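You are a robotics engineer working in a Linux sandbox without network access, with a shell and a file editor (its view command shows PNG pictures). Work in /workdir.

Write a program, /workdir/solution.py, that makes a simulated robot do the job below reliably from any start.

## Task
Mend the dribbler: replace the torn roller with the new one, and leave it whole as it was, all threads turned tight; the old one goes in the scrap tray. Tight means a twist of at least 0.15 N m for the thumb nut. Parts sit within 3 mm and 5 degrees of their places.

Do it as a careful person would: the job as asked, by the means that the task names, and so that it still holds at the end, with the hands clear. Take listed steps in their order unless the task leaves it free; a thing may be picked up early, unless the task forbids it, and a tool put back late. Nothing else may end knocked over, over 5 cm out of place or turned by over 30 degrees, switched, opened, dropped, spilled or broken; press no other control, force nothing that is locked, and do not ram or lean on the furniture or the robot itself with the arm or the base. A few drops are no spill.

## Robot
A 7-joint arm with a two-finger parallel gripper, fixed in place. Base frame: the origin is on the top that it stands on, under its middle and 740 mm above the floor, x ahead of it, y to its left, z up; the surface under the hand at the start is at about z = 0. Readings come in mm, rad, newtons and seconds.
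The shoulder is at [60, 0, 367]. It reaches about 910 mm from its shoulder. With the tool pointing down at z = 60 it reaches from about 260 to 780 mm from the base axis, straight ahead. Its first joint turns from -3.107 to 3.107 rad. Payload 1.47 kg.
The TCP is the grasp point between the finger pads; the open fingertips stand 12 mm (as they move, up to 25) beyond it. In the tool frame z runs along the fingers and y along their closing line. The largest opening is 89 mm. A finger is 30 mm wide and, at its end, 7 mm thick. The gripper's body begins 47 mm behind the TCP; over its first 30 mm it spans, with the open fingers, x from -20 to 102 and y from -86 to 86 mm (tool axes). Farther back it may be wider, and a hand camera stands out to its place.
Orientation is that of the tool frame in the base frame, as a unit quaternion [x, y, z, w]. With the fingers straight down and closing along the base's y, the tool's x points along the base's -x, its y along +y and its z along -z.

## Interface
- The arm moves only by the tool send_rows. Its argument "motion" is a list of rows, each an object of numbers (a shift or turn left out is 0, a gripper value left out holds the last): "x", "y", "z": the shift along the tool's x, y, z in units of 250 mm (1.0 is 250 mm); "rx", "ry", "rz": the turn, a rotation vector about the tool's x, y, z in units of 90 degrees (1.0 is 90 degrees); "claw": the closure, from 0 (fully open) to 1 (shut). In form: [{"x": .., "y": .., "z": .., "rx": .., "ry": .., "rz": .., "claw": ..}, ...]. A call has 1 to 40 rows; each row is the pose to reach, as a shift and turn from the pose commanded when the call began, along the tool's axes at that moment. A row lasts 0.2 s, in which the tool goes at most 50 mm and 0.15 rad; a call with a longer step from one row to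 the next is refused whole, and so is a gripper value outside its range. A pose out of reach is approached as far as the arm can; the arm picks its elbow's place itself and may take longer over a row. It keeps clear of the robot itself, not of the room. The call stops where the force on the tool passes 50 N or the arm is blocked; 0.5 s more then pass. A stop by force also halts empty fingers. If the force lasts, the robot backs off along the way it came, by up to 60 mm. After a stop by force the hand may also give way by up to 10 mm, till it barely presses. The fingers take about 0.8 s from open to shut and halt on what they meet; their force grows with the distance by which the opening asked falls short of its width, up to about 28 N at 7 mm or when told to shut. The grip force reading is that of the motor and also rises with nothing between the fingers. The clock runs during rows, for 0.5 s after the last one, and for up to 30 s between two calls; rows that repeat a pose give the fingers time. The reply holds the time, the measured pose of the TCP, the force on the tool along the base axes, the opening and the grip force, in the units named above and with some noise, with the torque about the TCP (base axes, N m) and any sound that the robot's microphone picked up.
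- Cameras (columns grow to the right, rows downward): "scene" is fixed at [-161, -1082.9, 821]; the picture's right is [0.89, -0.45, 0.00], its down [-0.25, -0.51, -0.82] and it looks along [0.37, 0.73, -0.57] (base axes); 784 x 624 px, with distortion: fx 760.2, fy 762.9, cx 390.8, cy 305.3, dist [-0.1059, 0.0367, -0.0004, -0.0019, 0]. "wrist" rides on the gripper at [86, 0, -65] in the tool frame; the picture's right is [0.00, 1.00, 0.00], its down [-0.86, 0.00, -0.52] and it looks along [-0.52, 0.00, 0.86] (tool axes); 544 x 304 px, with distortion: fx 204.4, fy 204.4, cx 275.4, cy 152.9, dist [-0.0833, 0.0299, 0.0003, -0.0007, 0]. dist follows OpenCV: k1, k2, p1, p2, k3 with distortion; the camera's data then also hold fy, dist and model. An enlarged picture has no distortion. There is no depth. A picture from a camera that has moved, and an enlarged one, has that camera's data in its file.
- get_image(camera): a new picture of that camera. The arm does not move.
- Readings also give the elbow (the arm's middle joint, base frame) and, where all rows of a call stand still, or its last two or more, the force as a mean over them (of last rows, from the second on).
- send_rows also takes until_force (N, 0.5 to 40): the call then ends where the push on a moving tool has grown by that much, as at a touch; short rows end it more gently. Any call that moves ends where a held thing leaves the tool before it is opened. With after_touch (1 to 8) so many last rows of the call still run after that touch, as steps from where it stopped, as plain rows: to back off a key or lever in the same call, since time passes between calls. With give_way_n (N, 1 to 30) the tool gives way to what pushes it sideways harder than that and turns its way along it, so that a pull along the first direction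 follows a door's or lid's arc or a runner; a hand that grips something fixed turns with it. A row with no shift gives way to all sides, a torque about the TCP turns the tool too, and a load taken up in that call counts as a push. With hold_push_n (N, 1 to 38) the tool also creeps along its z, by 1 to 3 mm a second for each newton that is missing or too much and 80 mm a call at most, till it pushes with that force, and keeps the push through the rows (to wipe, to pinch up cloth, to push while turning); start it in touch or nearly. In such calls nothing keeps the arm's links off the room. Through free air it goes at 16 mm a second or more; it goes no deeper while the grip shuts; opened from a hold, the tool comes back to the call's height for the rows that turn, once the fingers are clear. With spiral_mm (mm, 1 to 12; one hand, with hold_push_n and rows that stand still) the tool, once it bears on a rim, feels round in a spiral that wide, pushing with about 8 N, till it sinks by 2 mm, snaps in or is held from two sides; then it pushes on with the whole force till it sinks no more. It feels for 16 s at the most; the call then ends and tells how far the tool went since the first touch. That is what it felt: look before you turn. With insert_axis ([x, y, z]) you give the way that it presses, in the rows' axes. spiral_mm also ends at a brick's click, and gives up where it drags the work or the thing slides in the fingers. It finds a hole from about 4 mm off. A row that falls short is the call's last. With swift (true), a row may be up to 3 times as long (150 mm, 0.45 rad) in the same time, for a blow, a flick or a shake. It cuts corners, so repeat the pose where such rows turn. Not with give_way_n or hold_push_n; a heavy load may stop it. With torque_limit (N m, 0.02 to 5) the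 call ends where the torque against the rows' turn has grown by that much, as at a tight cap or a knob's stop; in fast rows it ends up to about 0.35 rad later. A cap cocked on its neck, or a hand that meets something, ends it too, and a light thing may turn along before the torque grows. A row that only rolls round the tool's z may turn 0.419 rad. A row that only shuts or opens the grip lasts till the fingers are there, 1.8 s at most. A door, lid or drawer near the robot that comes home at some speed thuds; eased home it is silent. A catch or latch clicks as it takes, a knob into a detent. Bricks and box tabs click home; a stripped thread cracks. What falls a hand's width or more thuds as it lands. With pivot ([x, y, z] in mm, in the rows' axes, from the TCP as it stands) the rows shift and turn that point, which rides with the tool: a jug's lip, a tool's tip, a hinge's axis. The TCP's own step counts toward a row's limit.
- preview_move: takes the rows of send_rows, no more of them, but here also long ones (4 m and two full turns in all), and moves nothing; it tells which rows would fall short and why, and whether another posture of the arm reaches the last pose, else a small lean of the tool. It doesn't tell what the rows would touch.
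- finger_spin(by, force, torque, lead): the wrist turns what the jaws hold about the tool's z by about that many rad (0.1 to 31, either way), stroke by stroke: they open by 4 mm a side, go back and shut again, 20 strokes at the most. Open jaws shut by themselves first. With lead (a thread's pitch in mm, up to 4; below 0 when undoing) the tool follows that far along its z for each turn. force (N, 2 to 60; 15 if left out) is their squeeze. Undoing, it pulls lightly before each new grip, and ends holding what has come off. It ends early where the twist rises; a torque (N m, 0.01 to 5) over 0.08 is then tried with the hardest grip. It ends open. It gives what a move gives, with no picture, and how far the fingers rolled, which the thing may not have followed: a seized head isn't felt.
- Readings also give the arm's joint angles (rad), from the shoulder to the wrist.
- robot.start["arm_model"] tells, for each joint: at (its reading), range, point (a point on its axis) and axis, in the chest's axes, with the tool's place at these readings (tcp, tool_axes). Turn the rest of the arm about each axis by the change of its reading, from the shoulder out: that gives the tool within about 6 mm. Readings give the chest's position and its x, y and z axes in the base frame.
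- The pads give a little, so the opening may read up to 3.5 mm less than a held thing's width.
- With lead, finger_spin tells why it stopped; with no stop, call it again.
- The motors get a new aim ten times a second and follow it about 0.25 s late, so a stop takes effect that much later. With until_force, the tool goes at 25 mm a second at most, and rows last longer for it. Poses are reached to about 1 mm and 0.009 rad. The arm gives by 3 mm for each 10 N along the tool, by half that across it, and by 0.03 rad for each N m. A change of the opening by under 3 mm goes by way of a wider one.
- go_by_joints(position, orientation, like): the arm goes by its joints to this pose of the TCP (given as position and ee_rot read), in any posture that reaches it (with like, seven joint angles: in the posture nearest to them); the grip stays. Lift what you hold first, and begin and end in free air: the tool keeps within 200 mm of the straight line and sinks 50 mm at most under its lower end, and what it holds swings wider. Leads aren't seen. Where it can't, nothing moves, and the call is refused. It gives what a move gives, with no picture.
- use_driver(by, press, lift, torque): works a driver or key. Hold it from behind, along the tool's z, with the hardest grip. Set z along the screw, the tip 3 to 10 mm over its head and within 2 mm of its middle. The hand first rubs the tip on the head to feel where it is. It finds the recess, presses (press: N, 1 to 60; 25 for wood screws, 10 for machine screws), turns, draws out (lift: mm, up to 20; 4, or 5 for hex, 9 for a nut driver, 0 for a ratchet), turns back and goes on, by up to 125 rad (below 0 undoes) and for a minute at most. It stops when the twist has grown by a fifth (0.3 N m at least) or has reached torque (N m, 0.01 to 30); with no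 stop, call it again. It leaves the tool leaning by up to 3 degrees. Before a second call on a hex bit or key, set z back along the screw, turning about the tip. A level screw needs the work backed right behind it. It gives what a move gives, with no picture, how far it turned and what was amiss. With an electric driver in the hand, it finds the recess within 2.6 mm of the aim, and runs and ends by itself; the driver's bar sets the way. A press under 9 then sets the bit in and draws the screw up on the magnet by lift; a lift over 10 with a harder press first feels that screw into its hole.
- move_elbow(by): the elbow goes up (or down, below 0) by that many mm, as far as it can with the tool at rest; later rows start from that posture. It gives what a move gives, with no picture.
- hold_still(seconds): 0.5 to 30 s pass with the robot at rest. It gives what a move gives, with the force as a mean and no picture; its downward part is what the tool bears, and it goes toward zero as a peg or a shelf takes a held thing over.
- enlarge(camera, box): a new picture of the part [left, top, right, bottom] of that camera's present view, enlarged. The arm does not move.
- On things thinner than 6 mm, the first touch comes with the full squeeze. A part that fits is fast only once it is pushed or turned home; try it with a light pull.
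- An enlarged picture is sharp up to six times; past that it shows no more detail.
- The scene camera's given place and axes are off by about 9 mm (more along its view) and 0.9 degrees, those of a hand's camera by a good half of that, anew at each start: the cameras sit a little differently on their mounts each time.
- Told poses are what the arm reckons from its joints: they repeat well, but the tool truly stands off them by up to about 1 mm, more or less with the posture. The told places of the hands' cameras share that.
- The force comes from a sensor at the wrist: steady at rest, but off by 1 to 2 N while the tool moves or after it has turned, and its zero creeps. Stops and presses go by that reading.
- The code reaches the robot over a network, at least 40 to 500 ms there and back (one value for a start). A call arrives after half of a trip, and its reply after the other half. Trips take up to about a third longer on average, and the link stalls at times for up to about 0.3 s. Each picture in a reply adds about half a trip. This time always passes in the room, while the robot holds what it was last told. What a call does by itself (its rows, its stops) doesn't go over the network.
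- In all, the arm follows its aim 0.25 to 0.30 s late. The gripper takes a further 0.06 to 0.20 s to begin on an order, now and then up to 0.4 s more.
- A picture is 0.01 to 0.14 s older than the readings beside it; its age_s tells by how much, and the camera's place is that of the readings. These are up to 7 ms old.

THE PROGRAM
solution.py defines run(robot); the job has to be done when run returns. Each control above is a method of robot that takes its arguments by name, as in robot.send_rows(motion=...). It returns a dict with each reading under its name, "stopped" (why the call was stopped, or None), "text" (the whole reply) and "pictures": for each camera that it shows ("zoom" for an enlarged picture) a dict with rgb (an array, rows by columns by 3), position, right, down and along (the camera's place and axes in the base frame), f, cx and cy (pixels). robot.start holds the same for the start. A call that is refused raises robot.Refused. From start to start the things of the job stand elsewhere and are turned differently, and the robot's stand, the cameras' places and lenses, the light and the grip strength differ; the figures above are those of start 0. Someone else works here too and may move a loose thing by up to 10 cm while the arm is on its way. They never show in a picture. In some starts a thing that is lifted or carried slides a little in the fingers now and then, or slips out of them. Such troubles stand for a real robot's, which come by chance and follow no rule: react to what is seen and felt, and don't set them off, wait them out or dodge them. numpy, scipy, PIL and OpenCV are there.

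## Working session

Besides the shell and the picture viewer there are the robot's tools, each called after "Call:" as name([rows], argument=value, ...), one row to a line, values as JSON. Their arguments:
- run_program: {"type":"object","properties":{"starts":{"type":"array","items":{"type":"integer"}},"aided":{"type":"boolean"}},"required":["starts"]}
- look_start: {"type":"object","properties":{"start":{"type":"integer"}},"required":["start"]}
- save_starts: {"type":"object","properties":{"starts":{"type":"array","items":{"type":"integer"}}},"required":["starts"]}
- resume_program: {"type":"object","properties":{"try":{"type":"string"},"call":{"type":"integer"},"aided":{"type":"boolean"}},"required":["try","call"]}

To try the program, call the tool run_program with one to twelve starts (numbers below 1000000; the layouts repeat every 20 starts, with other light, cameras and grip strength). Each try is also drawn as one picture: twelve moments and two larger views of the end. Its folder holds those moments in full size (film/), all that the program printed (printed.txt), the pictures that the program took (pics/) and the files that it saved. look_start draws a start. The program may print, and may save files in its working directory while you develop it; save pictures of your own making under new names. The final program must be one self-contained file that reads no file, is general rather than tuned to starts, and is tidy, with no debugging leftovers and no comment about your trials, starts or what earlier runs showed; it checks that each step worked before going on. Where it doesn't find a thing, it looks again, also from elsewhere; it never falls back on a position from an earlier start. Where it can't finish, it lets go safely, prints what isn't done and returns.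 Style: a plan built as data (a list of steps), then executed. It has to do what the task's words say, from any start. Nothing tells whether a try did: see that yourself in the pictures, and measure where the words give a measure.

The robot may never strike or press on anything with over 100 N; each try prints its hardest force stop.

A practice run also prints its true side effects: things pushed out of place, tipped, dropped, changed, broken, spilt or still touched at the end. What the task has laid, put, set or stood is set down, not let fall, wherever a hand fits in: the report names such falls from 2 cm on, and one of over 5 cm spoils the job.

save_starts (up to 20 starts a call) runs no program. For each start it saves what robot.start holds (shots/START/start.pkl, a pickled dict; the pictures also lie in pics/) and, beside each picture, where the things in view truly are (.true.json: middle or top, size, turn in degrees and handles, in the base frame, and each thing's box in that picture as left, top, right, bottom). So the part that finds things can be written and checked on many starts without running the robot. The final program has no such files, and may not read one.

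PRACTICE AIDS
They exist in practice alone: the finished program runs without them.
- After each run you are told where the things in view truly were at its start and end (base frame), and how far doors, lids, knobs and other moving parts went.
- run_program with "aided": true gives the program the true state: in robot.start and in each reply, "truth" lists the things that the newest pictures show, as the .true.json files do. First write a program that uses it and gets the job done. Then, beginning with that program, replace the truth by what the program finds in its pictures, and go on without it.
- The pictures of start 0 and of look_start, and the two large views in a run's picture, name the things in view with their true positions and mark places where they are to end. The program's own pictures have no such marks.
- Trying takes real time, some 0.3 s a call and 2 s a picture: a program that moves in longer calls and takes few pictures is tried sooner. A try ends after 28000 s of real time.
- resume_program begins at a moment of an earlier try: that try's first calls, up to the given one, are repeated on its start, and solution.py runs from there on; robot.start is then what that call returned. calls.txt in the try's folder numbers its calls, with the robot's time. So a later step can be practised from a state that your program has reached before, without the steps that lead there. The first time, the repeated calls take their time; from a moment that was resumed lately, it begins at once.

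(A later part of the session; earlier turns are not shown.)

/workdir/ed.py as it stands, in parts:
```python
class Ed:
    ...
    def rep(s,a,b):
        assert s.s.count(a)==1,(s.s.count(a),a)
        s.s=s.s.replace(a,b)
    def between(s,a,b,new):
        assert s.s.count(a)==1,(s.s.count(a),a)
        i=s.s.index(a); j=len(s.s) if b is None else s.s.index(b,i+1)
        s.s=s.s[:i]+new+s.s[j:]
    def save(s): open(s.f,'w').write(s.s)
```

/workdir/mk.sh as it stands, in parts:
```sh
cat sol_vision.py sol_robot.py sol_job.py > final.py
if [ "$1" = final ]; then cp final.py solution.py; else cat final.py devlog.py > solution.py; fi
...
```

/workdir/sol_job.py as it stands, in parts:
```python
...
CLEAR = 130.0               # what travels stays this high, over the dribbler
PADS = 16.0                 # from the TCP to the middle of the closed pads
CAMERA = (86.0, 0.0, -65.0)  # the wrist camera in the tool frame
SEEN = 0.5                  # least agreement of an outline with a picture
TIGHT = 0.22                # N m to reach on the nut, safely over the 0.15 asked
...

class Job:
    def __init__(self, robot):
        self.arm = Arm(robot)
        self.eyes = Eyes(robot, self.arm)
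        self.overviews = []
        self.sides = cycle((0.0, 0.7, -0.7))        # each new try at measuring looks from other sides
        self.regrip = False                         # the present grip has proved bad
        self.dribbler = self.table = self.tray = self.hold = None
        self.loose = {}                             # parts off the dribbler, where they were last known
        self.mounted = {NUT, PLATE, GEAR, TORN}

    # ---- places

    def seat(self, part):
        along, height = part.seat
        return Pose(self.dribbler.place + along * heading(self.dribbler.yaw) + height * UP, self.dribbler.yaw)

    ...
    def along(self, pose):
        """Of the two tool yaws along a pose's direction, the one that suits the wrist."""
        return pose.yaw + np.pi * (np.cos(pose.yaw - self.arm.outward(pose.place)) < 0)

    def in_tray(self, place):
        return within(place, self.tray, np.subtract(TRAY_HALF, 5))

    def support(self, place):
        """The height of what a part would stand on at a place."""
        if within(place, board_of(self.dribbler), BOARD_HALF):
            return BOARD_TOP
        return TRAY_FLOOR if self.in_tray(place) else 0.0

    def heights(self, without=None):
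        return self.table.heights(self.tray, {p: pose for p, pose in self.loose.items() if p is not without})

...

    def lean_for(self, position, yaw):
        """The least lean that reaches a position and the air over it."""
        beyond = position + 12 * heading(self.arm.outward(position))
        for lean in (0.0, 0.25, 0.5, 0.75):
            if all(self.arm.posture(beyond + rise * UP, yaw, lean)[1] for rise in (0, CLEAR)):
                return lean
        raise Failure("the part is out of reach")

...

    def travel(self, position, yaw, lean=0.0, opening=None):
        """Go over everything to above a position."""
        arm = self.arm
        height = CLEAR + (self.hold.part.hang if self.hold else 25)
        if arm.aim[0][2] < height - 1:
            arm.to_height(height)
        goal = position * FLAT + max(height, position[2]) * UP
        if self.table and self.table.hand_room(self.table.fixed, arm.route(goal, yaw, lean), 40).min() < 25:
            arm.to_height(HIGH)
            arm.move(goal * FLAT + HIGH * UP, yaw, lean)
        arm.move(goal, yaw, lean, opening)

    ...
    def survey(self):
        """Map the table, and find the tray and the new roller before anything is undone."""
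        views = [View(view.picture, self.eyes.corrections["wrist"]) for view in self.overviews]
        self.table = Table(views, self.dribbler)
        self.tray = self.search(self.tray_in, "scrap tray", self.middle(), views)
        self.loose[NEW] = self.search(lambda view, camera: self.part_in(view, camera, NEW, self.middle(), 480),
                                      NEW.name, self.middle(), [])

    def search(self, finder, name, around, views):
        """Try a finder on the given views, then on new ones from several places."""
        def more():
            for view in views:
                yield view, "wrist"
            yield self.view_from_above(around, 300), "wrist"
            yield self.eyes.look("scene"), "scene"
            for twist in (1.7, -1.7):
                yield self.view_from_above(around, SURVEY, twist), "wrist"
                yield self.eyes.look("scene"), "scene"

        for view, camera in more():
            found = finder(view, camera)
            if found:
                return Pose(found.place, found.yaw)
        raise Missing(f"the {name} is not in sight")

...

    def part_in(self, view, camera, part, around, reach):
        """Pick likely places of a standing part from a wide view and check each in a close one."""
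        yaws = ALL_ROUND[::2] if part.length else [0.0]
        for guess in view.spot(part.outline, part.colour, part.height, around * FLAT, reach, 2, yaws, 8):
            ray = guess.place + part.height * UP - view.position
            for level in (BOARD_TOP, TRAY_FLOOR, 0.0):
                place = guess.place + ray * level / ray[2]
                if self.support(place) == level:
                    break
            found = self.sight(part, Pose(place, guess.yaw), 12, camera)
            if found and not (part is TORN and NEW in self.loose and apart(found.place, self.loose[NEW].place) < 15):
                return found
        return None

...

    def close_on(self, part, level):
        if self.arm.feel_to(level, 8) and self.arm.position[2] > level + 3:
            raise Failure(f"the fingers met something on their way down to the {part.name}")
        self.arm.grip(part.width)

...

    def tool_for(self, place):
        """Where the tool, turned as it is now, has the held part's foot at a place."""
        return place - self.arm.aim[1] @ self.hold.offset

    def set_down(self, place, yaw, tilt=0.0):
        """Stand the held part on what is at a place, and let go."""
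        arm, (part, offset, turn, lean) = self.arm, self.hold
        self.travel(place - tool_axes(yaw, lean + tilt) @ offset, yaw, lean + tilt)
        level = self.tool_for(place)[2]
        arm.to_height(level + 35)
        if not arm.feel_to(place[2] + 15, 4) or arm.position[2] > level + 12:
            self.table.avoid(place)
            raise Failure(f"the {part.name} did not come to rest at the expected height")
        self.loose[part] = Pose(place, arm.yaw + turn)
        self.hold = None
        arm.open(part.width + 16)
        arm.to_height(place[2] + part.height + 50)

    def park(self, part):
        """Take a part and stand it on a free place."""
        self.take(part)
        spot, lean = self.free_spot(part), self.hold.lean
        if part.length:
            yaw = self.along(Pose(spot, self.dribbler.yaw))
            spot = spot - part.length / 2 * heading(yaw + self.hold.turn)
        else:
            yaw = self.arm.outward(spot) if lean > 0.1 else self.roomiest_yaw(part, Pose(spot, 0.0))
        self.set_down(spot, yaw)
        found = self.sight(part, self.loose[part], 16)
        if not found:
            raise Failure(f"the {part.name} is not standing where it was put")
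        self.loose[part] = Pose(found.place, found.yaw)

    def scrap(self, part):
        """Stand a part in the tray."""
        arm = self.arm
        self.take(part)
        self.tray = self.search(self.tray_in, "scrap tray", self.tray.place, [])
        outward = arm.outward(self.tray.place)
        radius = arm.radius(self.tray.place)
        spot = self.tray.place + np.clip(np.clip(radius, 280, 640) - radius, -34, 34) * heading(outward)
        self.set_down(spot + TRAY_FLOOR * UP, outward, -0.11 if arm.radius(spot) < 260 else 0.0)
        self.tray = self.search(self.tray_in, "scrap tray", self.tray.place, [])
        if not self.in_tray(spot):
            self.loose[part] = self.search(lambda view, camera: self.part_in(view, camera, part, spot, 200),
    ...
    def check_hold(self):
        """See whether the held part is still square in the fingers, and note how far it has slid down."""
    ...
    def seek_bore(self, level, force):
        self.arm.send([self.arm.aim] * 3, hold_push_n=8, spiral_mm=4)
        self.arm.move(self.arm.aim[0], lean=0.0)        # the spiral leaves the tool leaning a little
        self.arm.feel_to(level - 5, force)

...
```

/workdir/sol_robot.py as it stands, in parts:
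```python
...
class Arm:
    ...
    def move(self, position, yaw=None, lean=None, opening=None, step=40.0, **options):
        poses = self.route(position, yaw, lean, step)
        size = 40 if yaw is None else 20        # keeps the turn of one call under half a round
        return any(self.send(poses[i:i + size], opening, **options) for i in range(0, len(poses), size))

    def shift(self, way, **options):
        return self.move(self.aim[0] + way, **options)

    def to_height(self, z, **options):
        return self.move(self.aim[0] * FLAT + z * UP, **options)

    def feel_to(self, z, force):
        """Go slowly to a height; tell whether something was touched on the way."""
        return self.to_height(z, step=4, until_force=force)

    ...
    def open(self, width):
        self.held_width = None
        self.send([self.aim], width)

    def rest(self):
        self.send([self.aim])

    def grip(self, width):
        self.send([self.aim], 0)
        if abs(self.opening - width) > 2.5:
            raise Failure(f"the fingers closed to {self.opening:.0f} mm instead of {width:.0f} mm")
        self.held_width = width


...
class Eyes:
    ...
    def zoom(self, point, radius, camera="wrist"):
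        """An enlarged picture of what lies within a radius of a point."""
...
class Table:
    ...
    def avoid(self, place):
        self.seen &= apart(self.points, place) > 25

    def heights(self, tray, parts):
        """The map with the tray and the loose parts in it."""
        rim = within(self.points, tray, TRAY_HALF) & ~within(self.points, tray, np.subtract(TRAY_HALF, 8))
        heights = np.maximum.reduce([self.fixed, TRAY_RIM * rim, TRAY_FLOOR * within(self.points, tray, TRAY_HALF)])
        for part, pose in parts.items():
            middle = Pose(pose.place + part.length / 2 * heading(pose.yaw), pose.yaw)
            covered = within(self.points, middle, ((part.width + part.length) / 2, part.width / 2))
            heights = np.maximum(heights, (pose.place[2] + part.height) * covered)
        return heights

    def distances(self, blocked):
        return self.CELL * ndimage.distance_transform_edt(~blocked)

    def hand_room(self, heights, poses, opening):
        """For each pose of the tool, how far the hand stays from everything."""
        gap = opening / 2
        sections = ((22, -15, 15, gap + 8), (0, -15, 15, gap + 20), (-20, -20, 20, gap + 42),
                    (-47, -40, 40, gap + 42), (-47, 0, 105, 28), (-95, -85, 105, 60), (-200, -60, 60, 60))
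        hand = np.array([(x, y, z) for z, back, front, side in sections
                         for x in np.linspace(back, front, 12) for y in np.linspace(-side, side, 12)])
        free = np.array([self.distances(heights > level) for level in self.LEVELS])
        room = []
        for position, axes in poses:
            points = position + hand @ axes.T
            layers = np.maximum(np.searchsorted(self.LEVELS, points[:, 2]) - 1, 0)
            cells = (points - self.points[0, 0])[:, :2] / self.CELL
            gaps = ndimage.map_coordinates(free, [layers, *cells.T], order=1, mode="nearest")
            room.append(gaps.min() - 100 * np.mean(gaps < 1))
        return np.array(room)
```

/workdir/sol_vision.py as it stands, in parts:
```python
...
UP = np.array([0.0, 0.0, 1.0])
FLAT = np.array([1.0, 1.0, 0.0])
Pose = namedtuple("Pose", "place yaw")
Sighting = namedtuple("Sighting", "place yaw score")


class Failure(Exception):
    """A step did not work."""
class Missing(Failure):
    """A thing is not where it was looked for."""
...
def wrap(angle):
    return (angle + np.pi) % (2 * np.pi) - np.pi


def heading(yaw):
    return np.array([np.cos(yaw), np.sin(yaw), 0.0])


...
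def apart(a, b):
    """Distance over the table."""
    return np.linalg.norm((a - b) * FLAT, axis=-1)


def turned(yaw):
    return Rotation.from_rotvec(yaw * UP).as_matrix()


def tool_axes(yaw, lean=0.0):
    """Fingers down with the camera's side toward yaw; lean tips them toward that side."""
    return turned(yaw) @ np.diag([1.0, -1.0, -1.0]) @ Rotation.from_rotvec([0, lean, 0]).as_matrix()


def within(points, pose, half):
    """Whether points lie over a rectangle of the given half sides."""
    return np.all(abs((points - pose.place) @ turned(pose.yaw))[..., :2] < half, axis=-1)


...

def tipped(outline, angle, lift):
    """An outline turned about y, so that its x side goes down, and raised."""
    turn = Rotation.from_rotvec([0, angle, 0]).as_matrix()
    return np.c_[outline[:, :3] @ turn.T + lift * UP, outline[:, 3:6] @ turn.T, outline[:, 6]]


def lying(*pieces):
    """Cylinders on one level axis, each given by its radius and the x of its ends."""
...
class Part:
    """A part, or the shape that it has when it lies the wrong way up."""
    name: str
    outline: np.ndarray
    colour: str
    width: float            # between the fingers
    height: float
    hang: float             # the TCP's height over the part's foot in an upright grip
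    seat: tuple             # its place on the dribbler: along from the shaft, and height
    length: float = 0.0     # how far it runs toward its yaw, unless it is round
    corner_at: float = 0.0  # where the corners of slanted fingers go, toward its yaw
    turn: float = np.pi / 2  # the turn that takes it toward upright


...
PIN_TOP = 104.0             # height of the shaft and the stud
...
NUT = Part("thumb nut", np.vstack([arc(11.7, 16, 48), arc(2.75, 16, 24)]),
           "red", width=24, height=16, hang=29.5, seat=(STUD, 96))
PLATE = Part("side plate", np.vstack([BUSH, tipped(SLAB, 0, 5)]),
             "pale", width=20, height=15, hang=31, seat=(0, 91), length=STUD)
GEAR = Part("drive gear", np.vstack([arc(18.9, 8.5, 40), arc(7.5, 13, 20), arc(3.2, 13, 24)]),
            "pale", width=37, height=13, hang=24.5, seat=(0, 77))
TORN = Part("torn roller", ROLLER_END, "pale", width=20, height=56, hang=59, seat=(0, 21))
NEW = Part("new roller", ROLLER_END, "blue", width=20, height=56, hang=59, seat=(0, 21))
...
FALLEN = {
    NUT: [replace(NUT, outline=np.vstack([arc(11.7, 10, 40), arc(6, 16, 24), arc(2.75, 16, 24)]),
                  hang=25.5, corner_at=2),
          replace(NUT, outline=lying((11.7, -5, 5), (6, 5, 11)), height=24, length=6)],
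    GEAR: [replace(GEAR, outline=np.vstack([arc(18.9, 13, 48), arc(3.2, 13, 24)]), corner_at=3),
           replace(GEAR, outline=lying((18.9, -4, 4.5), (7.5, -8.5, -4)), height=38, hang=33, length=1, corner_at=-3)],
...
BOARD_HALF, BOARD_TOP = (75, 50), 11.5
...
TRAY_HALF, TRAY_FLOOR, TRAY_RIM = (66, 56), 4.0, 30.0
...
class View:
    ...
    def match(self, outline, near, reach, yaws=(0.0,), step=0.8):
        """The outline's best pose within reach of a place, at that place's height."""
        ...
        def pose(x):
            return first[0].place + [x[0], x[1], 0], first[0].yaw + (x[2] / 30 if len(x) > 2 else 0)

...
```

```bash
cd /workdir; cat -n sol_job.py | sed -n 331,700p; cat devlog.py; cat ed.py
```

```text
   331	        outward = arm.outward(self.tray.place)
   332	        radius = arm.radius(self.tray.place)
   333	        spot = self.tray.place + np.clip(np.clip(radius, 280, 640) - radius, -34, 34) * heading(outward)
   334	        self.set_down(spot + TRAY_FLOOR * UP, outward, -0.11 if arm.radius(spot) < 260 else 0.0)
   335	        self.tray = self.search(self.tray_in, "scrap tray", self.tray.place, [])
   336	        if not self.in_tray(spot):
   337	            self.loose[part] = self.search(lambda view, camera: self.part_in(view, camera, part, spot, 200),
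   338	                                           part.name, spot, [])
   339	            if not self.in_tray(self.loose[part].place):
   340	                raise Failure(f"the {part.name} is not in the tray")
   341	
   342	    # ---- fitting parts
   343	
   344	    def check_hold(self):
   345	        """See whether the held part is still square in the fingers, and note how far it has slid down."""
   346	        arm, (part, offset, turn, _) = self.arm, self.hold
   347	        arm.rest()
   348	        found = self.sight(part, Pose(arm.position + arm.axes @ offset, arm.yaw + turn), 10)
   349	        if not found:
   350	            return False
   351	        ahead, aside, _ = arm.axes.T @ (found.place - arm.position) - offset
   352	        if ahead > 1.2:
   353	            # Seen from the camera's side, a part that has sunk looks shifted toward that side.
   354	            slide = ahead * (CAMERA[2] + part.height - offset[2]) / (offset[0] + ahead - CAMERA[0])
   355	            self.hold = self.hold._replace(offset=offset + [0, 0, slide])
   356	        return -1.5 < ahead < 7 and abs(aside) < 1.5
   357	
   358	    def bring(self, part, yaw=None):
   359	        """Hold a part over its seat, square in the fingers."""
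   360	        seat = self.seat(part)
   361	        for _ in range(3):
   362	            self.take(part)
   363	            if self.hold.lean < 0.1 and not self.regrip:
   364	                hand = seat.yaw - self.hold.turn if part.length else self.along(seat) if yaw is None else yaw
   365	                self.travel(seat.place - tool_axes(hand) @ self.hold.offset, hand)
   366	                if self.check_hold():
   367	                    return
   368	            self.park(part)
   369	        raise Failure(f"the {part.name} does not stay square in the fingers")
   370	
   371	    def seek_bore(self, level, force):
   372	        self.arm.send([self.arm.aim] * 3, hold_push_n=8, spiral_mm=4)
   373	        self.arm.move(self.arm.aim[0], lean=0.0)        # the spiral leaves the tool leaning a little
   374	        self.arm.feel_to(level - 5, force)
   375	
   376	    def lower_on_pin(self, part, foot, force):
   377	        """Lower the held part over its pin until its foot is at a height, feeling for the bore if need be."""
   378	        arm = self.arm
   379	        level = self.tool_for(foot * UP)[2]
   380	        arm.to_height(self.tool_for((PIN_TOP + 7) * UP)[2])
   381	        arm.feel_to(level - 5, force)
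   382	        for slack in (1.7, 3.0):
   383	            if arm.position[2] > level + slack:
   384	                self.seek_bore(level, force)
   385	        if not -3.5 < arm.position[2] - level < 3.0:
   386	            self.regrip = True
   387	            raise Failure(f"the {part.name} does not go home")
   388	
   389	    def fit(self, part):
   390	        """Put a part on its seat and push it home."""
   391	        self.bring(part)
   392	        self.lower_on_pin(part, part.seat[1], 8)
   393	        self.hold = None
   394	        self.mounted.add(part)
   395	        self.arm.open(part.width + 16)
   396	        self.arm.to_height(CLEAR + 25)
   397	
   398	    # ---- the thread
   399	
   400	    def comes_free(self):
   401	        """Try the gripped nut with a light pull."""
   402	        arm = self.arm
   403	        height = arm.aim[0][2]
   404	        arm.to_height(height + 3)
   405	        if arm.position[2] > height + 1.8:
   406	            return True
   407	        arm.to_height(height)
   408	        return False
   409	
   410	    def unscrew(self):
   411	        arm, seat = self.arm, self.seat(NUT)
   412	        if NUT not in self.mounted:
   413	            return
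   414	        self.travel(seat.place, arm.outward(seat.place) - 2.3, 0.0, NUT.width + 12)
   415	        arm.wind_to(2.3)
   416	        level = seat.place[2] + NUT.hang
   417	        if arm.feel_to(level, 8) and arm.position[2] > level + 3:
   418	            raise Failure("the fingers met something on their way down to the nut")
   419	        for stroke in range(14):
   420	            arm.grip(NUT.width)
   421	            arm.shift(UP)
   422	            arm.roll(-4.6)
   423	            risen = min((stroke + 1) * PITCH * 4.6 / (2 * np.pi), THREAD + 0.5)
   424	            arm.move(seat.place + (NUT.hang + risen) * UP)
   425	            if self.comes_free():
   426	                self.lift(NUT, Pose(seat.place * FLAT + (arm.position[2] - NUT.hang) * UP, arm.yaw))
   427	                return
   428	            arm.open(NUT.width + 10)
   429	            arm.wind_to(2.3)
   430	        raise Failure("the nut does not come off")
   431	
   432	    def start_nut(self):
   433	        """Set the nut on the stud and turn it until the thread holds it."""
   434	        arm, seat = self.arm, self.seat(NUT)
   435	        self.bring(NUT, arm.outward(seat.place) + 2.2)
   436	        self.lower_on_pin(NUT, seat.place[2] + THREAD, 5)
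   437	        for _ in range(3):
   438	            arm.to_height(arm.position[2] - 1.5)
   439	            arm.roll(2.2 - arm.joints[6], torque_limit=0.1)
   440	            arm.to_height(arm.position[2])
   441	            if not self.comes_free():
   442	                self.hold = None
   443	                self.mounted.add(NUT)
   444	                arm.open(NUT.width + 10)
   445	                return
   446	            arm.wind_to(-2.2)
   447	            arm.feel_to(arm.position[2] - 8, 5)
   448	            self.seek_bore(arm.position[2], 5)
   449	        self.regrip = True
   450	        raise Failure("the thread does not take the nut")
   451	
   452	    def regrip_nut(self, risen, wrist):
   453	        arm, seat = self.arm, self.seat(NUT)
   454	        if apart(arm.position, seat.place) > 5 or arm.position[2] > CLEAR + 10:
   455	            self.travel(seat.place, arm.outward(seat.place) - wrist, 0.0, NUT.width + 12)
   456	        arm.wind_to(wrist)
   457	        arm.move(seat.place + (NUT.hang + risen) * UP, lean=0.0, step=10)
   458	        arm.grip(NUT.width)
   459	
   460	    def run_down_nut(self):
   461	        """Turn the nut stroke by stroke until it bears on the plate."""
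   462	        arm = self.arm
   463	        for stroke in range(14):
   464	            self.regrip_nut(max(THREAD - 0.56 * (stroke + 1), 0), -2.2)
   465	            arm.shift(-0.6 * UP)
   466	            seated = arm.roll(4.4, torque_limit=0.1)
   467	            arm.open(NUT.width + 10)
   468	            if seated:
   469	                return
   470	        raise Failure("the nut does not come down on the plate")
   471	
   472	    def tighten_nut(self):
   473	        arm = self.arm
   474	        for torque in (TIGHT, 0.9 * TIGHT, 0.82 * TIGHT):
   475	            self.regrip_nut(0, -0.8)
   476	            tight = arm.roll(1.6, step=0.05, torque_limit=torque)
   477	            arm.open(NUT.width + 10)
   478	            if tight:
   479	                return
   480	        raise Failure("the twist on the nut does not rise far enough")
   481	
   482	    def inspect(self):
   483	        """Draw the hand clear and see that the nut and the plate are down in their places."""
   484	        arm = self.arm
   485	        self.travel(self.middle() + 170 * UP, arm.outward(self.middle()) + next(self.sides), 0.0, 50)
   486	        for part in (NUT, PLATE):
   487	            seat = self.seat(part)
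   488	            view = self.eyes.zoom(seat.place + part.height * UP, 24)
   489	            found = view.match(BUSH if part is PLATE else part.outline, seat.place, 8)
   490	            if found.score < 0.8 * SEEN or apart(found.place, seat.place) > 1.5:
   491	                raise Failure(f"the {part.name} is not down in its place")
   492	        arm.to_height(CLEAR + 130)
   493	
   494	    # ---- trouble
   495	
   496	    def recover(self):
   497	        """Come back to a safe state: over everything, with a free part held or with open fingers."""
   498	        arm = self.arm
   499	        if self.hold and not arm.held_width:
   500	            part, self.hold = self.hold.part, None
   501	            self.loose[part] = Pose(arm.position * FLAT, arm.yaw)
   502	            if apart(arm.position, self.seat(part).place) < part.grip_at + 8:
   503	                self.mounted.add(part)      # it has likely slid down its pin
   504	        if not self.hold and arm.opening > 2:
   505	            arm.open(max(arm.opening, 20) + 12)
   506	        height = CLEAR + (self.hold.part.hang if self.hold else 25)
   507	        if arm.position[2] < height:
   508	            arm.to_height(height, step=15)
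   509	
   510	    def put_away(self):
   511	        if self.hold:
   512	            spot = self.free_spot(self.hold.part)
   513	            self.set_down(spot, self.arm.outward(spot))
   514	
   515	    def withdraw(self):
   516	        self.hold = None
   517	        self.arm.open(max(self.arm.opening, 20) + 12)
   518	        self.arm.to_height(max(self.arm.position[2], CLEAR + 130))
   519	
   520	
   521	PLAN = [
   522	    ("find the dribbler", Job.find_dribbler),
   523	    ("measure the dribbler", Job.measure_dribbler),
   524	    ("find the tray and the new roller", Job.survey),
   525	    ("unscrew the thumb nut", Job.unscrew),
   526	    ("lay the thumb nut aside", Job.park, NUT),
   527	    ("lay the side plate aside", Job.park, PLATE),
   528	    ("lay the drive gear aside", Job.park, GEAR),
   529	    ("put the torn roller in the scrap tray", Job.scrap, TORN),
   530	    ("fit the new roller", Job.fit, NEW),
   531	    ("fit the drive gear", Job.fit, GEAR),
   532	    ("fit the side plate", Job.fit, PLATE),
   533	    ("start the thumb nut on its thread", Job.start_nut),
   534	    ("run the thumb nut down", Job.run_down_nut),
   535	    ("tighten the thumb nut", Job.tighten_nut),
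   536	    ("check the dribbler with the hand clear", Job.inspect),
   537	]
   538	TRIES = 6
   539	
   540	
   541	def attempt(robot, title, action, *arguments):
   542	    """Run an action and tell whether it worked."""
   543	    try:
   544	        action(*arguments)
   545	    except (Failure, robot.Refused) as trouble:
   546	        print(f"{title}: {trouble}")
   547	        return False
   548	    return True
   549	
   550	
   551	def run(robot):
   552	    job = Job(robot)
   553	    for index, (title, action, *arguments) in enumerate(PLAN):
   554	        for _ in range(TRIES):
   555	            if attempt(robot, title, action, job, *arguments):
   556	                break
   557	            attempt(robot, "draw back", job.recover) or attempt(robot, "draw back", job.recover)
   558	        else:
   559	            any(attempt(robot, "set down what is held", job.put_away) for _ in range(TRIES))
   560	            attempt(robot, "let go", job.withdraw)
   561	            print("Not done: " + "; ".join(step[0] for step in PLAN[index:]))
   562	            return
   563	    print("The dribbler is mended and the torn roller is in the scrap tray.")


# ---- development logging (not part of the final program)
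import json, sys, traceback
class Log:
    def __init__(s,robot): s.robot=robot; s.start=robot.start; s.Refused=robot.Refused; s.f=open('log.jsonl','w'); s.n=0; s.last=robot.start
    def __getattr__(s,name):
        def f(**k):
            st=[x.name for x in traceback.extract_stack() if x.name not in('run','attempt','f','send','send_rows','_run','<lambda>','<genexpr>','more','move')]
            tag='.'.join(st[st.index('run0')+1:] if 'run0' in st else st[-4:])
            r=getattr(s.robot,name)(**k); s.n+=1
            if 'position' in r: s.last=r
            pic=None
            for c,p in r.get('pictures',{}).items():
                pic=f'p{s.n:03d}_{tag}'
                cv2.imwrite(pic+'.png',p['rgb'][:,:,::-1])
                json.dump(dict(cam={a:(b.tolist() if hasattr(b,'tolist') else b) for a,b in p.items() if a!='rgb'},camera=k.get('camera'),truth=r.get('truth'),pos=s.last['position'],q=s.last['ee_rot'],w=s.last['grip_width'],fix=JOB[0].eyes.corrections['wrist'].tolist()),open(pic+'.json','w'))
            s.f.write(json.dumps(dict(n=s.n,call=name,tag=tag,pic=pic,opt={a:b for a,b in k.items() if a!='motion'},**{a:r.get(a) for a in ('time','position','ee_rot','grip_width','gripper_force','contact_force','wrist_torque','joint angles','stopped','truth')},heard=[l for l in r['text'].split('\n') if 'heard' in l or 'sound' in l]))+'\n'); s.f.flush()
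            return r
        return f
JOB=[]
_init=Job.__init__
def _i(s,r): JOB.append(s); _init(s,r)
Job.__init__=_i
_match=View.match
def _m(s,outline,near,reach,*a,**k):
    r=_match(s,outline,near,reach,*a,**k)
    open('match.txt','a').write(f"{JOB[0].arm.robot.n} {len(outline)} near {np.round(near,1)} d {np.round((r.place-near)[:2],1)} yaw {np.degrees(r.yaw):.1f} q {r.score:.2f}\n"); return r
View.match=_m
_run=run
def run0(robot): _run(robot)
def run(robot):
    L=Log(robot)
    try: run0(L)
    except Exception: print(traceback.format_exc()[-900:])
    print('t',L.last['time'],'calls',L.n)
class Ed:
    def __init__(s,f): s.f=f; s.s=open(f).read()
    def rep(s,a,b):
        assert s.s.count(a)==1,(s.s.count(a),a)
        s.s=s.s.replace(a,b)
    def between(s,a,b,new):
        assert s.s.count(a)==1,(s.s.count(a),a)
        i=s.s.index(a); j=len(s.s) if b is None else s.s.index(b,i+1)
        s.s=s.s[:i]+new+s.s[j:]
    def save(s): open(s.f,'w').write(s.s)
```

```bash
cd /workdir; cp bak/final_017.py solution.py; ls runs | tail -5
```

```text
017_start232
017_start233
017_start236
017_start238
018_start0
```

Call:
run_program(starts=[300,301,302])

```text
start 300: the program ran to its end; ended at 469 s after 279 calls; force stops 0; side effects: none; picture: runs/019_start300/film.png
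truly, at the start (base frame, mm): new roller middle [286.0, -412.0, 28.0], turned -154.0 degrees; drive gear middle [270.0, -275.0, 84.0], turned -90.0 degrees; side plate middle [270.0, -299.0, 98.0], turned -90.0 degrees; thumb nut middle [270.0, -323.0, 104.0], turned -90.0 degrees; torn roller middle [270.0, -275.0, 49.0], turned -90.0 degrees; scrap tray top [276.0, -35.0, 4.0], turned -102.0 degrees; leaflet middle [505.0, -308.0, 133.0], turned -92.0 degrees
truly, at the end (base frame, mm): new roller middle [270.0, -275.0, 49.0], turned -174.0 degrees; drive gear middle [270.0, -275.0, 84.0], turned -91.0 degrees; side plate middle [270.0, -299.0, 98.0], turned -90.0 degrees; thumb nut middle [270.0, -323.0, 104.0], turned 96.0 degrees; torn roller middle [309.0, -40.0, 32.0], turned -9.0 degrees; scrap tray top [276.0, -35.0, 4.0], turned -102.0 degrees; leaflet middle [505.0, -308.0, 133.0], turned -92.0 degrees; scrap tray middle [276.0, -35.0, 15.0], turned -102.0 degrees
The dribbler is mended and the torn roller is in the scrap tray.

start 301: the program ran to its end; ended at 523 s after 276 calls; force stops 0; side effects: none; picture: runs/019_start301/film.png
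truly, at the start (base frame, mm): new roller middle [430.0, -73.0, 28.0], turned -117.0 degrees; drive gear middle [385.0, -145.0, 84.0], turned -45.0 degrees; side plate middle [402.0, -162.0, 98.0], turned -45.0 degrees; thumb nut middle [419.0, -179.0, 104.0], turned -45.0 degrees; torn roller middle [385.0, -145.0, 49.0], turned -45.0 degrees; scrap tray top [313.0, -30.0, 4.0], turned -64.0 degrees; leaflet middle [550.0, 50.0, 133.0], turned -51.0 degrees; scrap tray middle [313.0, -30.0, 15.0], turned -64.0 degrees
truly, at the end (base frame, mm): new roller middle [385.0, -144.0, 49.0], turned 157.0 degrees; drive gear middle [386.0, -145.0, 84.0], turned -45.0 degrees; side plate middle [403.0, -161.0, 98.0], turned -45.0 degrees; thumb nut middle [419.0, -179.0, 104.0], turned 133.0 degrees; torn roller middle [337.0, -31.0, 32.0], turned -6.0 degrees; scrap tray top [313.0, -30.0, 4.0], turned -64.0 degrees; scrap tray middle [313.0, -30.0, 15.0], turned -64.0 degrees; leaflet middle [550.0, 50.0, 133.0], turned -51.0 degrees
The dribbler is mended and the torn roller is in the scrap tray.

start 302: the program ran to its end; ended at 455 s after 286 calls; force stops 0; side effects: none; picture: runs/019_start302/film.png
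truly, at the start (base frame, mm): new roller middle [294.0, -248.0, 28.0], turned -167.0 degrees; drive gear middle [230.0, -425.0, 84.0], turned 90.0 degrees; side plate middle [230.0, -401.0, 98.0], turned 90.0 degrees; thumb nut middle [230.0, -377.0, 104.0], turned 90.0 degrees; torn roller middle [230.0, -425.0, 49.0], turned 90.0 degrees; scrap tray top [304.0, -597.0, 4.0], turned 117.0 degrees
truly, at the end (base frame, mm): new roller middle [230.0, -425.0, 49.0], turned 149.0 degrees; drive gear middle [230.0, -425.0, 84.0], turned 55.0 degrees; side plate middle [230.0, -401.0, 98.0], turned 90.0 degrees; thumb nut middle [230.0, -377.0, 104.0], turned -88.0 degrees; torn roller middle [303.0, -592.0, 32.0], turned 112.0 degrees; scrap tray top [304.0, -598.0, 4.0], turned 117.0 degrees; leaflet middle [-36.0, -467.0, 133.0], turned 98.0 degrees; scrap tray middle [304.0, -598.0, 15.0], turned 117.0 degrees
The dribbler is mended and the torn roller is in the scrap tray.
```

```bash
cd /workdir; cat > e1.py <<'EOF'
from ed import Ed
e=Ed('sol_vision.py')
e.rep('''Sighting = namedtuple("Sighting", "place yaw score")
''','''Sighting = namedtuple("Sighting", "place yaw score")
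Lie = namedtuple("Lie", "shape place yaw")      # how and where a loose part lies
''')
e.rep('''def tipped(outline, angle, lift):
    """An outline turned about y, so that its x side goes down, and raised."""
    turn = Rotation.from_rotvec([0, angle, 0]).as_matrix()
    return np.c_[outline[:, :3] @ turn.T + lift * UP, outline[:, 3:6] @ turn.T, outline[:, 6]]
''','''def tipped(outline, angle, lift, x=0.0):
    """An outline turned about y, so that its x side goes down, then shifted."""
    turn = Rotation.from_rotvec([0, angle, 0]).as_matrix()
    return np.c_[outline[:, :3] @ turn.T + [x, 0, lift], outline[:, 3:6] @ turn.T, outline[:, 6]]
''')
e.rep('''    length: float = 0.0     # how far it runs toward its yaw, unless it is round
''','''    length: float = 0.0     # how far it runs toward its yaw, unless it is round
    clarity: float = 0.5    # the least agreement of its outline with a picture
''')
e.rep('''"pale", width=37, height=13, hang=24.5, seat=(0, 77))''','''"pale", width=37, height=13, hang=24.5, seat=(0, 77), clarity=0.4)''')
e.rep('''                  hang=25.5, corner_at=2),
          replace(NUT, outline=lying((11.7, -5, 5), (6, 5, 11)), height=24, length=6)],
''','''                  hang=25.5),
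          replace(NUT, outline=lying((11.7, -5, 5), (6, 5, 11)), height=24, length=6, corner_at=-4),
          replace(NUT, outline=tipped(NUT.outline, -np.pi / 4, 4.2, 7.8), height=20, length=1,
                  corner_at=-2, turn=np.pi / 4)],
''')
e.save()

e=Ed('sol_robot.py')
e.rep('''    def heights(self, tray, parts):''','''    def heights(self, tray, lies):''')
e.rep('''        for part, pose in parts.items():
            middle = Pose(pose.place + part.length / 2 * heading(pose.yaw), pose.yaw)
            covered = within(self.points, middle, ((part.width + part.length) / 2, part.width / 2))
            heights = np.maximum(heights, (pose.place[2] + part.height) * covered)
''','''        for shape, place, yaw in lies:
            middle = Pose(place + shape.length / 2 * heading(yaw), yaw)
            covered = within(self.points, middle, ((shape.width + shape.length) / 2, shape.width / 2))
            heights = np.maximum(heights, (place[2] + shape.height) * covered)
''')
e.rep('''(-95, -85, 105, 60), (-200, -60, 60, 60))''','''(-95, -85, 105, 60),
                    *((z, -60, 60, 60) for z in (-145, -195, -245, -295)))''')
e.save()

e=Ed('sol_job.py')
e.between('SEEN = 0.5 ','class Job:','''WRIST = 291.0               # from the TCP back to the wrist
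SLANT = 1.05                # the most that the hand can lean over the table
TIGHT = 0.22                # N m to reach on the nut, safely over the 0.15 asked
ALL_ROUND = np.radians(np.arange(0, 360, 6))

# A held part, how it lay, its place in the tool frame, its yaw less the tool's, and the tool's lean at the grip.
Hold = namedtuple("Hold", "part shape offset turn lean")


def grip_position(lie, yaw, lean):
    """The TCP's place that has the middle of the pads on a part."""
    return lie.place + (lie.shape.hang - PADS) * UP - PADS * tool_axes(yaw, lean)[:, 2]


def slant_position(lie):
    """The TCP's place that has the lower corners of the slanted fingers on the table beside a part."""
    return lie.place + lie.shape.corner_at * heading(lie.yaw) - tool_axes(lie.yaw, SLANT) @ FINGER_CORNER


''')
e.rep('''CAMERA = (86.0''','''FINGER_CORNER = (-15.0, 0.0, 24.5)      # in the tool frame
CAMERA = (86.0''')
e.rep('''        self.mounted = {NUT, PLATE, GEAR, TORN}
''','''        self.mounted = {NUT, PLATE, GEAR, TORN}
        self.strayed = set()                        # loose parts that may lie elsewhere, and any way up
''')
e.rep('''        return Pose(self.dribbler.place + along * heading(self.dribbler.yaw) + height * UP, self.dribbler.yaw)''',
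'''        return Lie(part, self.dribbler.place + along * heading(self.dribbler.yaw) + height * UP, self.dribbler.yaw)''')
e.between('    def heights(self, without=None):','    def lean_for(','''    def heights(self, without):
        return self.table.heights(self.tray, [lie for part, lie in self.loose.items() if part is not without])

    def spot_merits(self, part):
        """For each cell of the table, how well it suits for laying a part down; minus infinity if not at all."""
        table, heights = self.table, self.heights(part)
        low, tall = table.distances((heights > 3) | ~table.seen), table.distances(heights > 70)
        radius = self.arm.radius(table.points)
        merit = np.minimum(np.minimum(low / 70, tall / 120), 1) - apart(table.points, self.middle()) / 2000
        merit[(radius < 290) | (radius > 600) | (low < 45)] = -np.inf
        if np.isinf(merit.max()):
            raise Failure("there is no free place on the table")
        return merit

    def free_spot(self, part):
        """A bare place near the dribbler with room for the hand."""
        return self.table.points.reshape(-1, 3)[self.spot_merits(part).argmax()]

    def roomiest_yaw(self, part, lie):
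        """The tool's yaw with the most room, and the least twist of the wrist, for gripping a part."""
        outward = self.arm.outward(lie.place)
        if lie.shape is PLATE:
            yaws = lie.yaw + np.array([0, -0.3, 0.3, np.pi, np.pi - 0.3, np.pi + 0.3])
            at_seat = yaws - lie.yaw + self.dribbler.yaw - self.arm.outward(self.dribbler.place)
            cost = 3 * abs(np.sin(yaws - lie.yaw)) / 0.3 + 100 * (abs(wrap(at_seat)) > 2.9)
        elif lie.shape.length:
            yaws, cost = lie.yaw + np.array([0, np.pi]), 0
        else:
            yaws, cost = outward + np.arange(-2.7, 2.71, 0.15), 0
        twist = abs(wrap(yaws - outward))
        poses = [(grip_position(lie, yaw, 0.0), tool_axes(yaw)) for yaw in yaws]
        room = self.table.hand_room(self.heights(part), poses, lie.shape.width + 16)
        return yaws[np.argmax(np.minimum(room, 25) - 3 * twist - 100 * (twist > 2.9) - cost)]

    def roomiest_turn(self, part, lies):
        """Of some ways for a fallen part to lie, the best for turning it over, if the hand has room in any."""
        arm, shape = self.arm, lies[0].shape
        leans = ((0, SLANT), (shape.length, SLANT - shape.turn))

        def in_reach(lie):
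            wrists = np.array([lie.place - WRIST * tool_axes(lie.yaw, lean)[:, 2] for _, lean in leans])
            radii = np.r_[arm.radius(wrists), arm.radius(lie.place)]
            return abs(wrap(lie.yaw - arm.outward(lie.place))) < 2.1 and 290 < radii.min() and radii.max() < 630

        lies = [lie for lie in lies if in_reach(lie)]
        poses = [(slant_position(lie) + rise * UP, tool_axes(lie.yaw, lean)) for lie in lies for rise, lean in leans]
        room = self.table.hand_room(self.heights(part), poses, shape.width + 16).reshape(-1, 2).min(axis=1)
        return lies[np.minimum(room, 45).argmax()] if lies and room.max() > 15 else None

    def turning_place(self, part, shape):
        """A bare place and a yaw where a fallen part can be turned over."""
        merits, spots = self.spot_merits(part)[::6, ::6].ravel(), self.table.points[::6, ::6].reshape(-1, 3)
        spots = spots[np.argsort(-merits)[:min(np.isfinite(merits).sum(), 150)]]
        lie = self.roomiest_turn(part, [Lie(shape, spot, self.arm.outward(spot) + side * twist) for spot in spots
                                        for twist in (0.9, 1.2, 0.6, 1.5, 0.3, 1.8) for side in (1, -1)])
        if not lie:
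            raise Failure(f"there is no room to turn the {part.name} over")
        return lie

''')
e.rep('''        height = CLEAR + (self.hold.part.hang if self.hold else 25)
        if arm.aim[0][2] < height - 1:''','''        height = self.clear_height()
        if arm.aim[0][2] < height - 1:''')
e.rep('''    def travel(self, position''','''    def clear_height(self):
        return CLEAR + (self.hold.shape.hang if self.hold else 25)

    def travel(self, position''')
e.rep('''        self.loose[NEW] = self.search(lambda view, camera: self.part_in(view, camera, NEW, self.middle(), 480),
                                      NEW.name, self.middle(), [])
''','''        self.loose[NEW] = self.search_part([NEW], self.middle(), 480)
''')
e.rep('''            if found:
                return Pose(found.place, found.yaw)
        raise Missing''','''            if found:
                return found
        raise Missing''')
e.between('    def part_in(','    def close_on(','''    def search_part(self, shapes, around, reach):
        def finder(view, camera):
            return next((lie for shape in shapes for lie in self.lies_in(view, camera, shape, around, reach)), None)

        return self.search(finder, shapes[0].name, around, [])

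    def lies_in(self, view, camera, shape, around, reach):
        """Pick likely places of a shape from a wide view and check each in a close one."""
        others = [lie.place for lie in self.loose.values() if lie.shape.name != shape.name]
        yaws = ALL_ROUND[::2] if shape.length else [0.0]
        for guess in view.spot(shape.outline, shape.colour, shape.height, around * FLAT, reach, 2, yaws, 8):
            ray = guess.place + shape.height * UP - view.position
            for level in (BOARD_TOP, TRAY_FLOOR, 0.0):
                place = guess.place + ray * level / ray[2]
                if self.support(place) == level:
                    break
            lie = guess.score > 0.5 * shape.clarity and self.sight(Lie(shape, place, guess.yaw), 12, camera)
            if lie and all(apart(lie.place, other) > 12 for other in others):
                yield lie

    def sight(self, lie, reach, camera="wrist"):
        """How a part lies in a close picture, if that is within reach of how it is thought to."""
        shape, place, yaw = lie
        middle = place + shape.length / 2 * heading(yaw) + shape.height * UP
        view = self.eyes.zoom(middle, (shape.width + shape.length) / 2 + reach + 4, camera)
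        found = view.match(shape.outline, place, reach, yaw + np.radians(np.arange(-12, 13, 3) if shape.length else [0]))
        return Lie(shape, found.place, found.yaw) if found.score > shape.clarity else None

    def examine(self, part):
        """Find a strayed part, and see from close by which way up it lies."""
        shapes = [part, *FALLEN[part]]
        for _ in range(3):
            place = self.loose[part].place
            outward = self.arm.outward(place)
            self.travel(place, outward, self.lean_for(place + 25 * UP, outward), 60)
            view = self.eyes.zoom(place + 10 * UP, max(shape.width / 2 + shape.length for shape in shapes) + 24)
            found, shape = max(((view.match(shape.outline, place, 20, ALL_ROUND if shape.length else [0.0], 1.3), shape)
                                for shape in shapes), key=lambda pair: pair[0].score)
            lie = found.score > shape.clarity and self.sight(Lie(shape, found.place, found.yaw), 4)
            if lie and self.support(lie.place) == lie.place[2]:
                self.loose[part] = lie
                self.strayed.remove(part)
                return
            self.loose[part] = (lie._replace(place=lie.place * FLAT + self.support(lie.place) * UP) if lie
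                                else self.search_part(shapes, place, 300))
        raise Missing(f"the {part.name} is not where it seems to be")

    # ---- taking and leaving parts

    def approach(self, part):
        """Come down to just over a loose part, following it by sight; returns where to grip it, unless it is gone."""
        arm, lie = self.arm, self.loose[part]
        shape, outward = lie.shape, arm.outward(lie.place)
        lean = 0.0 if shape.length else self.lean_for(lie.place + shape.hang * UP, outward)
        yaw = outward if lean else self.roomiest_yaw(part, lie)
        self.travel(grip_position(lie, yaw, lean), yaw, lean, shape.width + 16)
        for reach in (25, 6):
            found = self.sight(self.loose[part], reach)
            self.loose[part] = found or lie
            if not found or apart(found.place, lie.place) > 12:
                self.strayed.add(part)
                return None
            position = grip_position(found, yaw + found.yaw - lie.yaw, lean)
            arm.move(position * FLAT + (lie.place[2] + shape.height + 42) * UP, yaw + found.yaw - lie.yaw)
        return position

''')
e.between('    def close_on(','    def tool_for(','''    def close_on(self, shape, level):
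        if self.arm.feel_to(level, 8) and self.arm.position[2] > level + 3:
            raise Failure(f"the fingers met something on their way down to the {shape.name}")
        self.arm.grip(shape.width)

    def take_mounted(self, part):
        seat = self.seat(part)
        position = grip_position(seat, seat.yaw, 0.0)
        self.travel(position, self.along(seat), 0.0, part.width + 16)
        self.arm.to_height(seat.place[2] + part.height + 36)
        self.close_on(part, position[2])
        self.lift(part, seat)

    def take_loose(self, part):
        """Lift a loose part. One that has fallen over is stood up first, unless it is scrap."""
        for _ in range(9):
            if part in self.strayed:
                self.examine(part)
            lie = self.loose[part]
            usable = lie.shape is part or part is TORN
            if not usable and self.turn_over(part):
                continue
            position = self.approach(part)
            if position is None:
                continue
            self.close_on(lie.shape, position[2])
            self.lift(part, self.sight(self.loose[part], 4) or self.loose[part])
            if usable:
                return
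            _, spot, yaw = self.turning_place(part, lie.shape)
            self.set_down(spot, yaw - (self.hold.turn if lie.shape.length else 0))
            self.strayed.add(part)
        raise Failure(f"the {part.name} cannot be got upright in the fingers")

    def take(self, part):
        """Grip a part, on the dribbler or off it, and lift it clear."""
        if self.hold:
            return
        try:
            self.take_mounted(part) if part in self.mounted else self.take_loose(part)
        except Failure as trouble:
            # A part that is not on its pin is on the table, and the other way round.
            if not self.hold and (part in self.mounted or isinstance(trouble, Missing)):
                self.mounted ^= {part}
            self.lose(part, self.loose[part].place if part in self.loose else self.arm.position)
            raise

    def lose(self, part, place):
        self.loose[part] = Lie(part, place * FLAT + self.support(place) * UP, 0.0)
        self.strayed.add(part)

    def lift(self, part, lie):
        arm = self.arm
        if part in self.mounted:
            height = arm.position[2]
            if arm.to_height(PIN_TOP + 4 + part.hang, step=5, until_force=15):
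                raise Failure(f"the {part.name} does not come off")
            lie = lie._replace(place=lie.place + (arm.position[2] - height) * UP)
            self.mounted.remove(part)
        self.hold = Hold(part, lie.shape, arm.axes.T @ (lie.place - arm.position), lie.yaw - arm.yaw, arm.lean)
        self.regrip = False
        self.loose.pop(part, None)
        self.strayed.discard(part)
        arm.to_height(self.clear_height())

    def turn_over(self, part):
        """Grip a fallen part aslant, tip the hand the other way and set it down; tell whether there was room."""
        shape, place, yaw = self.loose[part]
        yaws = [yaw] if shape.length else self.arm.outward(place) + np.arange(-1.8, 1.81, 0.3)
        lie = place[2] == 0 and self.roomiest_turn(part, [Lie(shape, place, yaw) for yaw in yaws])
        if lie:
            self.strayed.add(part)
            self.tip(lie)
        return bool(lie)

    def tip(self, lie):
        arm, shape, position = self.arm, lie.shape, slant_position(lie)
        self.travel(position, lie.yaw, 0.0, shape.width + 16)
        try:
            arm.move(arm.aim[0], lean=SLANT)
            arm.to_height(position[2] + shape.height + 10)
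            if arm.feel_to(position[2] - 5, 4) and arm.position[2] > position[2] + 5:
                raise Failure(f"the slanted hand met something over the {shape.name}")
            arm.shift(1.5 * UP)
            arm.grip(shape.width)
            arm.to_height(55 + shape.length)
            arm.move(arm.aim[0], lean=SLANT - shape.turn)
        finally:
            if arm.held_width:
                arm.feel_to(15, 4)
            arm.open(shape.width + 16)
            arm.to_height(self.clear_height())
            arm.move(arm.aim[0], lean=0.0)

''')
e.between('    def set_down(','    # ---- fitting parts','''    def set_down(self, place, yaw, tilt=0.0):
        """Stand the held part on what is at a place, and let go."""
        arm, (part, shape, offset, turn, lean) = self.arm, self.hold
        self.travel(place - tool_axes(yaw, lean + tilt) @ offset, yaw, lean + tilt)
        level = self.tool_for(place)[2]
        arm.to_height(level + 35)
        if not arm.feel_to(place[2] + 15, 4) or arm.position[2] > level + 12:
            self.table.avoid(place)
            raise Failure(f"the {part.name} did not come to rest at the expected height")
        self.loose[part] = Lie(shape, place, arm.yaw + turn)
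        self.hold = None
        arm.open(shape.width + 16)
        arm.to_height(place[2] + shape.height + 50)

    def park(self, part):
        """Take a part and stand it on a free place."""
        self.take(part)
        spot, (_, shape, _, turn, lean) = self.free_spot(part), self.hold
        if shape.length:
            yaw = self.along(Pose(spot, self.dribbler.yaw))
            spot = spot - shape.length / 2 * heading(yaw + turn)
        else:
            yaw = self.arm.outward(spot) if lean > 0.1 else self.roomiest_yaw(part, Lie(shape, spot, 0.0))
        self.set_down(spot, yaw)
        found = self.sight(self.loose[part], 16)
        if not found:
            self.strayed.add(part)
            raise Failure(f"the {part.name} is not standing where it was put")
        self.loose[part] = found

    def scrap(self, part):
        """Set a part down in the tray."""
        arm = self.arm
        if part in self.strayed and part not in self.mounted:
            self.examine(part)
            if self.in_tray(self.loose[part].place):
                return
        self.take(part)
        self.tray = self.search(self.tray_in, "scrap tray", self.tray.place, [])
        outward = arm.outward(self.tray.place)
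        radius = arm.radius(self.tray.place)
        spot = self.tray.place + np.clip(np.clip(radius, 280, 640) - radius, -34, 34) * heading(outward)
        self.set_down(spot + TRAY_FLOOR * UP, outward, -0.11 if arm.radius(spot) < 260 else 0.0)
        self.tray = self.search(self.tray_in, "scrap tray", self.tray.place, [])
        if not self.in_tray(spot):
            self.strayed.add(part)
            raise Failure(f"the tray is no longer around the place of the {part.name}")

''')
e.between('    def check_hold(','    def seek_bore(','''    def check_hold(self):
        """See whether the held part is still square in the fingers, and note how far it has slid and turned."""
        arm, (part, _, offset, turn, _) = self.arm, self.hold
        arm.rest()
        found = self.sight(Lie(part, arm.position + arm.axes @ offset, arm.yaw + turn), 10)
        if not found:
            return False
        ahead, aside, _ = arm.axes.T @ (found.place - arm.position) - offset
        # Seen from the camera's side, a part that has sunk looks shifted toward that side.
        slide = ahead * (CAMERA[2] + part.height - offset[2]) / (offset[0] + ahead - CAMERA[0]) if ahead > 1.2 else 0
        self.hold = self.hold._replace(offset=offset + [0, 0, slide], turn=found.yaw - arm.yaw)
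        return -1.5 < ahead < 7 and abs(aside) < 1.5

    def hold_over(self, seat, yaw):
        hand = seat.yaw - self.hold.turn if seat.shape.length else self.along(seat) if yaw is None else yaw
        self.travel(seat.place - tool_axes(hand) @ self.hold.offset, hand)

    def bring(self, part, yaw=None):
        """Hold a part over its seat, square in the fingers."""
        for _ in range(3):
            self.take(part)
            if self.hold.shape is part and self.hold.lean < 0.1 and not self.regrip:
                self.hold_over(self.seat(part), yaw)
                if self.check_hold():
                    self.hold_over(self.seat(part), yaw)
                    return
            self.park(part)
        raise Failure(f"the {part.name} does not stay square in the fingers")

''')
e.rep('''                self.lift(NUT, Pose(seat.place * FLAT + (arm.position[2] - NUT.hang) * UP, arm.yaw))''',
'''                self.lift(NUT, Lie(NUT, seat.place * FLAT + (arm.position[2] - NUT.hang) * UP, arm.yaw))''')
e.rep('found.score < 0.8 * SEEN or','found.score < 0.8 * part.clarity or')
e.between('''            self.loose[part] = Pose(arm.position * FLAT, arm.yaw)
            if apart(''','''        if not self.hold and arm.opening''','''            self.lose(part, arm.position)
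            if apart(arm.position, self.seat(part).place) < 8:
                self.mounted.add(part)      # it has likely slid down its pin
''')
e.rep('''        height = CLEAR + (self.hold.part.hang if self.hold else 25)
        if arm.position[2] < height:
            arm.to_height(height, step=15)
''','''        if arm.position[2] < self.clear_height():
            arm.to_height(self.clear_height(), step=15)
''')
e.save()
EOF
python3 e1.py && sh mk.sh && python3 -m pyflakes final.py; cat show.py; cat slips.py; cat vis0.py
```

```text
1256 final.py
import json,sys,numpy as np
from scipy.spatial.transform import Rotation as Rot
d,a,b=sys.argv[1],sys.argv[2],sys.argv[3];names=sys.argv[4:]
L=[json.loads(l) for l in open(f'runs/{d}/log.jsonl')]
if not a.isdigit(): k=[r['n'] for r in L if a in r['tag']][0]; a,b=k,k+int(b)
for r in L:
    if int(a)<=r['n']<=int(b):
        T=' '.join(f"{t['name'].split()[0]}{[int(x) for x in t['centre']]}y{t['yaw']:.0f}t{t['tilt']}" for t in r['truth'] or [] if any(n in t['name'] for n in names) and 'centre' in t)
        tag='.'.join(r['tag'].split('.')[-3:])
        if r['position']: print(r['n'],tag[-34:],r['position'],'w',r['grip_width'],'F',np.round(r['contact_force']).astype(int).tolist(),'Tz',r['wrist_torque'][2],'j7',round(r['joint angles'][6],1),'STOP' if r['stopped'] else '',T,r['heard'] or '')
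        else: print(r['n'],tag[-34:],T)
import json,glob,sys,numpy as np
for d in sorted(sum([glob.glob(a) for a in sys.argv[1:]],[])):
    try: L=[json.loads(l) for l in open(d+'/log.jsonl')]
    except: continue
    prev=None
    for r in L:
        if prev and r['position'] and prev['gripper_force']>20 and prev['grip_width']>15 and r['grip_width']<prev['grip_width']-4:
            T={t['name']:t for t in r['truth'] or [] if 'centre' in t}; P={t['name']:t for t in prev['truth'] or [] if 'centre' in t}
            mv=[(k.split()[1],[int(x) for x in P[k]['centre']],[int(x) for x in T[k]['centre']],T[k]['tilt']) for k in T if k in P and np.linalg.norm(np.subtract(T[k]['centre'],P[k]['centre']))>3]
            print(d[5:].replace('start',''),r['n'],r['tag'][-26:],'t',int(r['time']),np.round(prev['position']).astype(int).tolist(),np.round(r['position']).astype(int).tolist(),'S' if r['stopped'] else '-',*mv)
        if r['position']: prev=r
import numpy as np, cv2, json, glob
from scipy.spatial.transform import Rotation as Rot
Z=np.array([0,0,1.])
class View:
    def __init__(s,pic,fix=np.zeros(6)):
        s.pic=pic; s.rgb=pic['rgb']
        ax=np.array([pic['right'],pic['down'],pic['along']],float)
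        s.position=np.array(pic['position'],float)+fix[:3]@ax
        s.axes=Rot.from_rotvec(fix[3:]).as_matrix()@ax
        s.f=np.array([pic['f'],pic.get('fy',pic['f'])]); s.c=np.array([pic['cx'],pic['cy']])
        s.dist=np.array(pic.get('dist',np.zeros(5)),float)
    def project(s,P):
        d=(np.asarray(P,float)-s.position)@s.axes.T
        z=np.maximum(d[...,2],1e-3); x=np.clip(d[...,0]/z,-3,3); y=np.clip(d[...,1]/z,-3,3)
        k1,k2,p1,p2,k3=s.dist; r=x*x+y*y; k=1+r*(k1+r*(k2+r*k3))
        return np.stack([x*k+2*p1*x*y+p2*(r+2*x*x),y*k+p1*(r+2*y*y)+2*p2*x*y],-1)*s.f+s.c
    def plane(s,C,half,res,img=None):
        g=np.arange(-half,half+res/2,res); X,Y=np.meshgrid(g,g)
        uv=s.project(np.stack([X,Y,0*X],-1)+C).astype(np.float32)
        return cv2.remap(s.rgb if img is None else img,uv[...,0],uv[...,1],cv2.INTER_LINEAR)
def load(f):
    j=json.load(open(f[:-4]+'.json')); p=dict(j['cam'],rgb=cv2.imread(f)[:,:,::-1].copy())
    T={t['name']:t for t in j['truth'] or []}
    return p,T,np.array(j['pos']),Rot.from_quat(j['q']).as_matrix()
python3.13: No module named pyflakes
```

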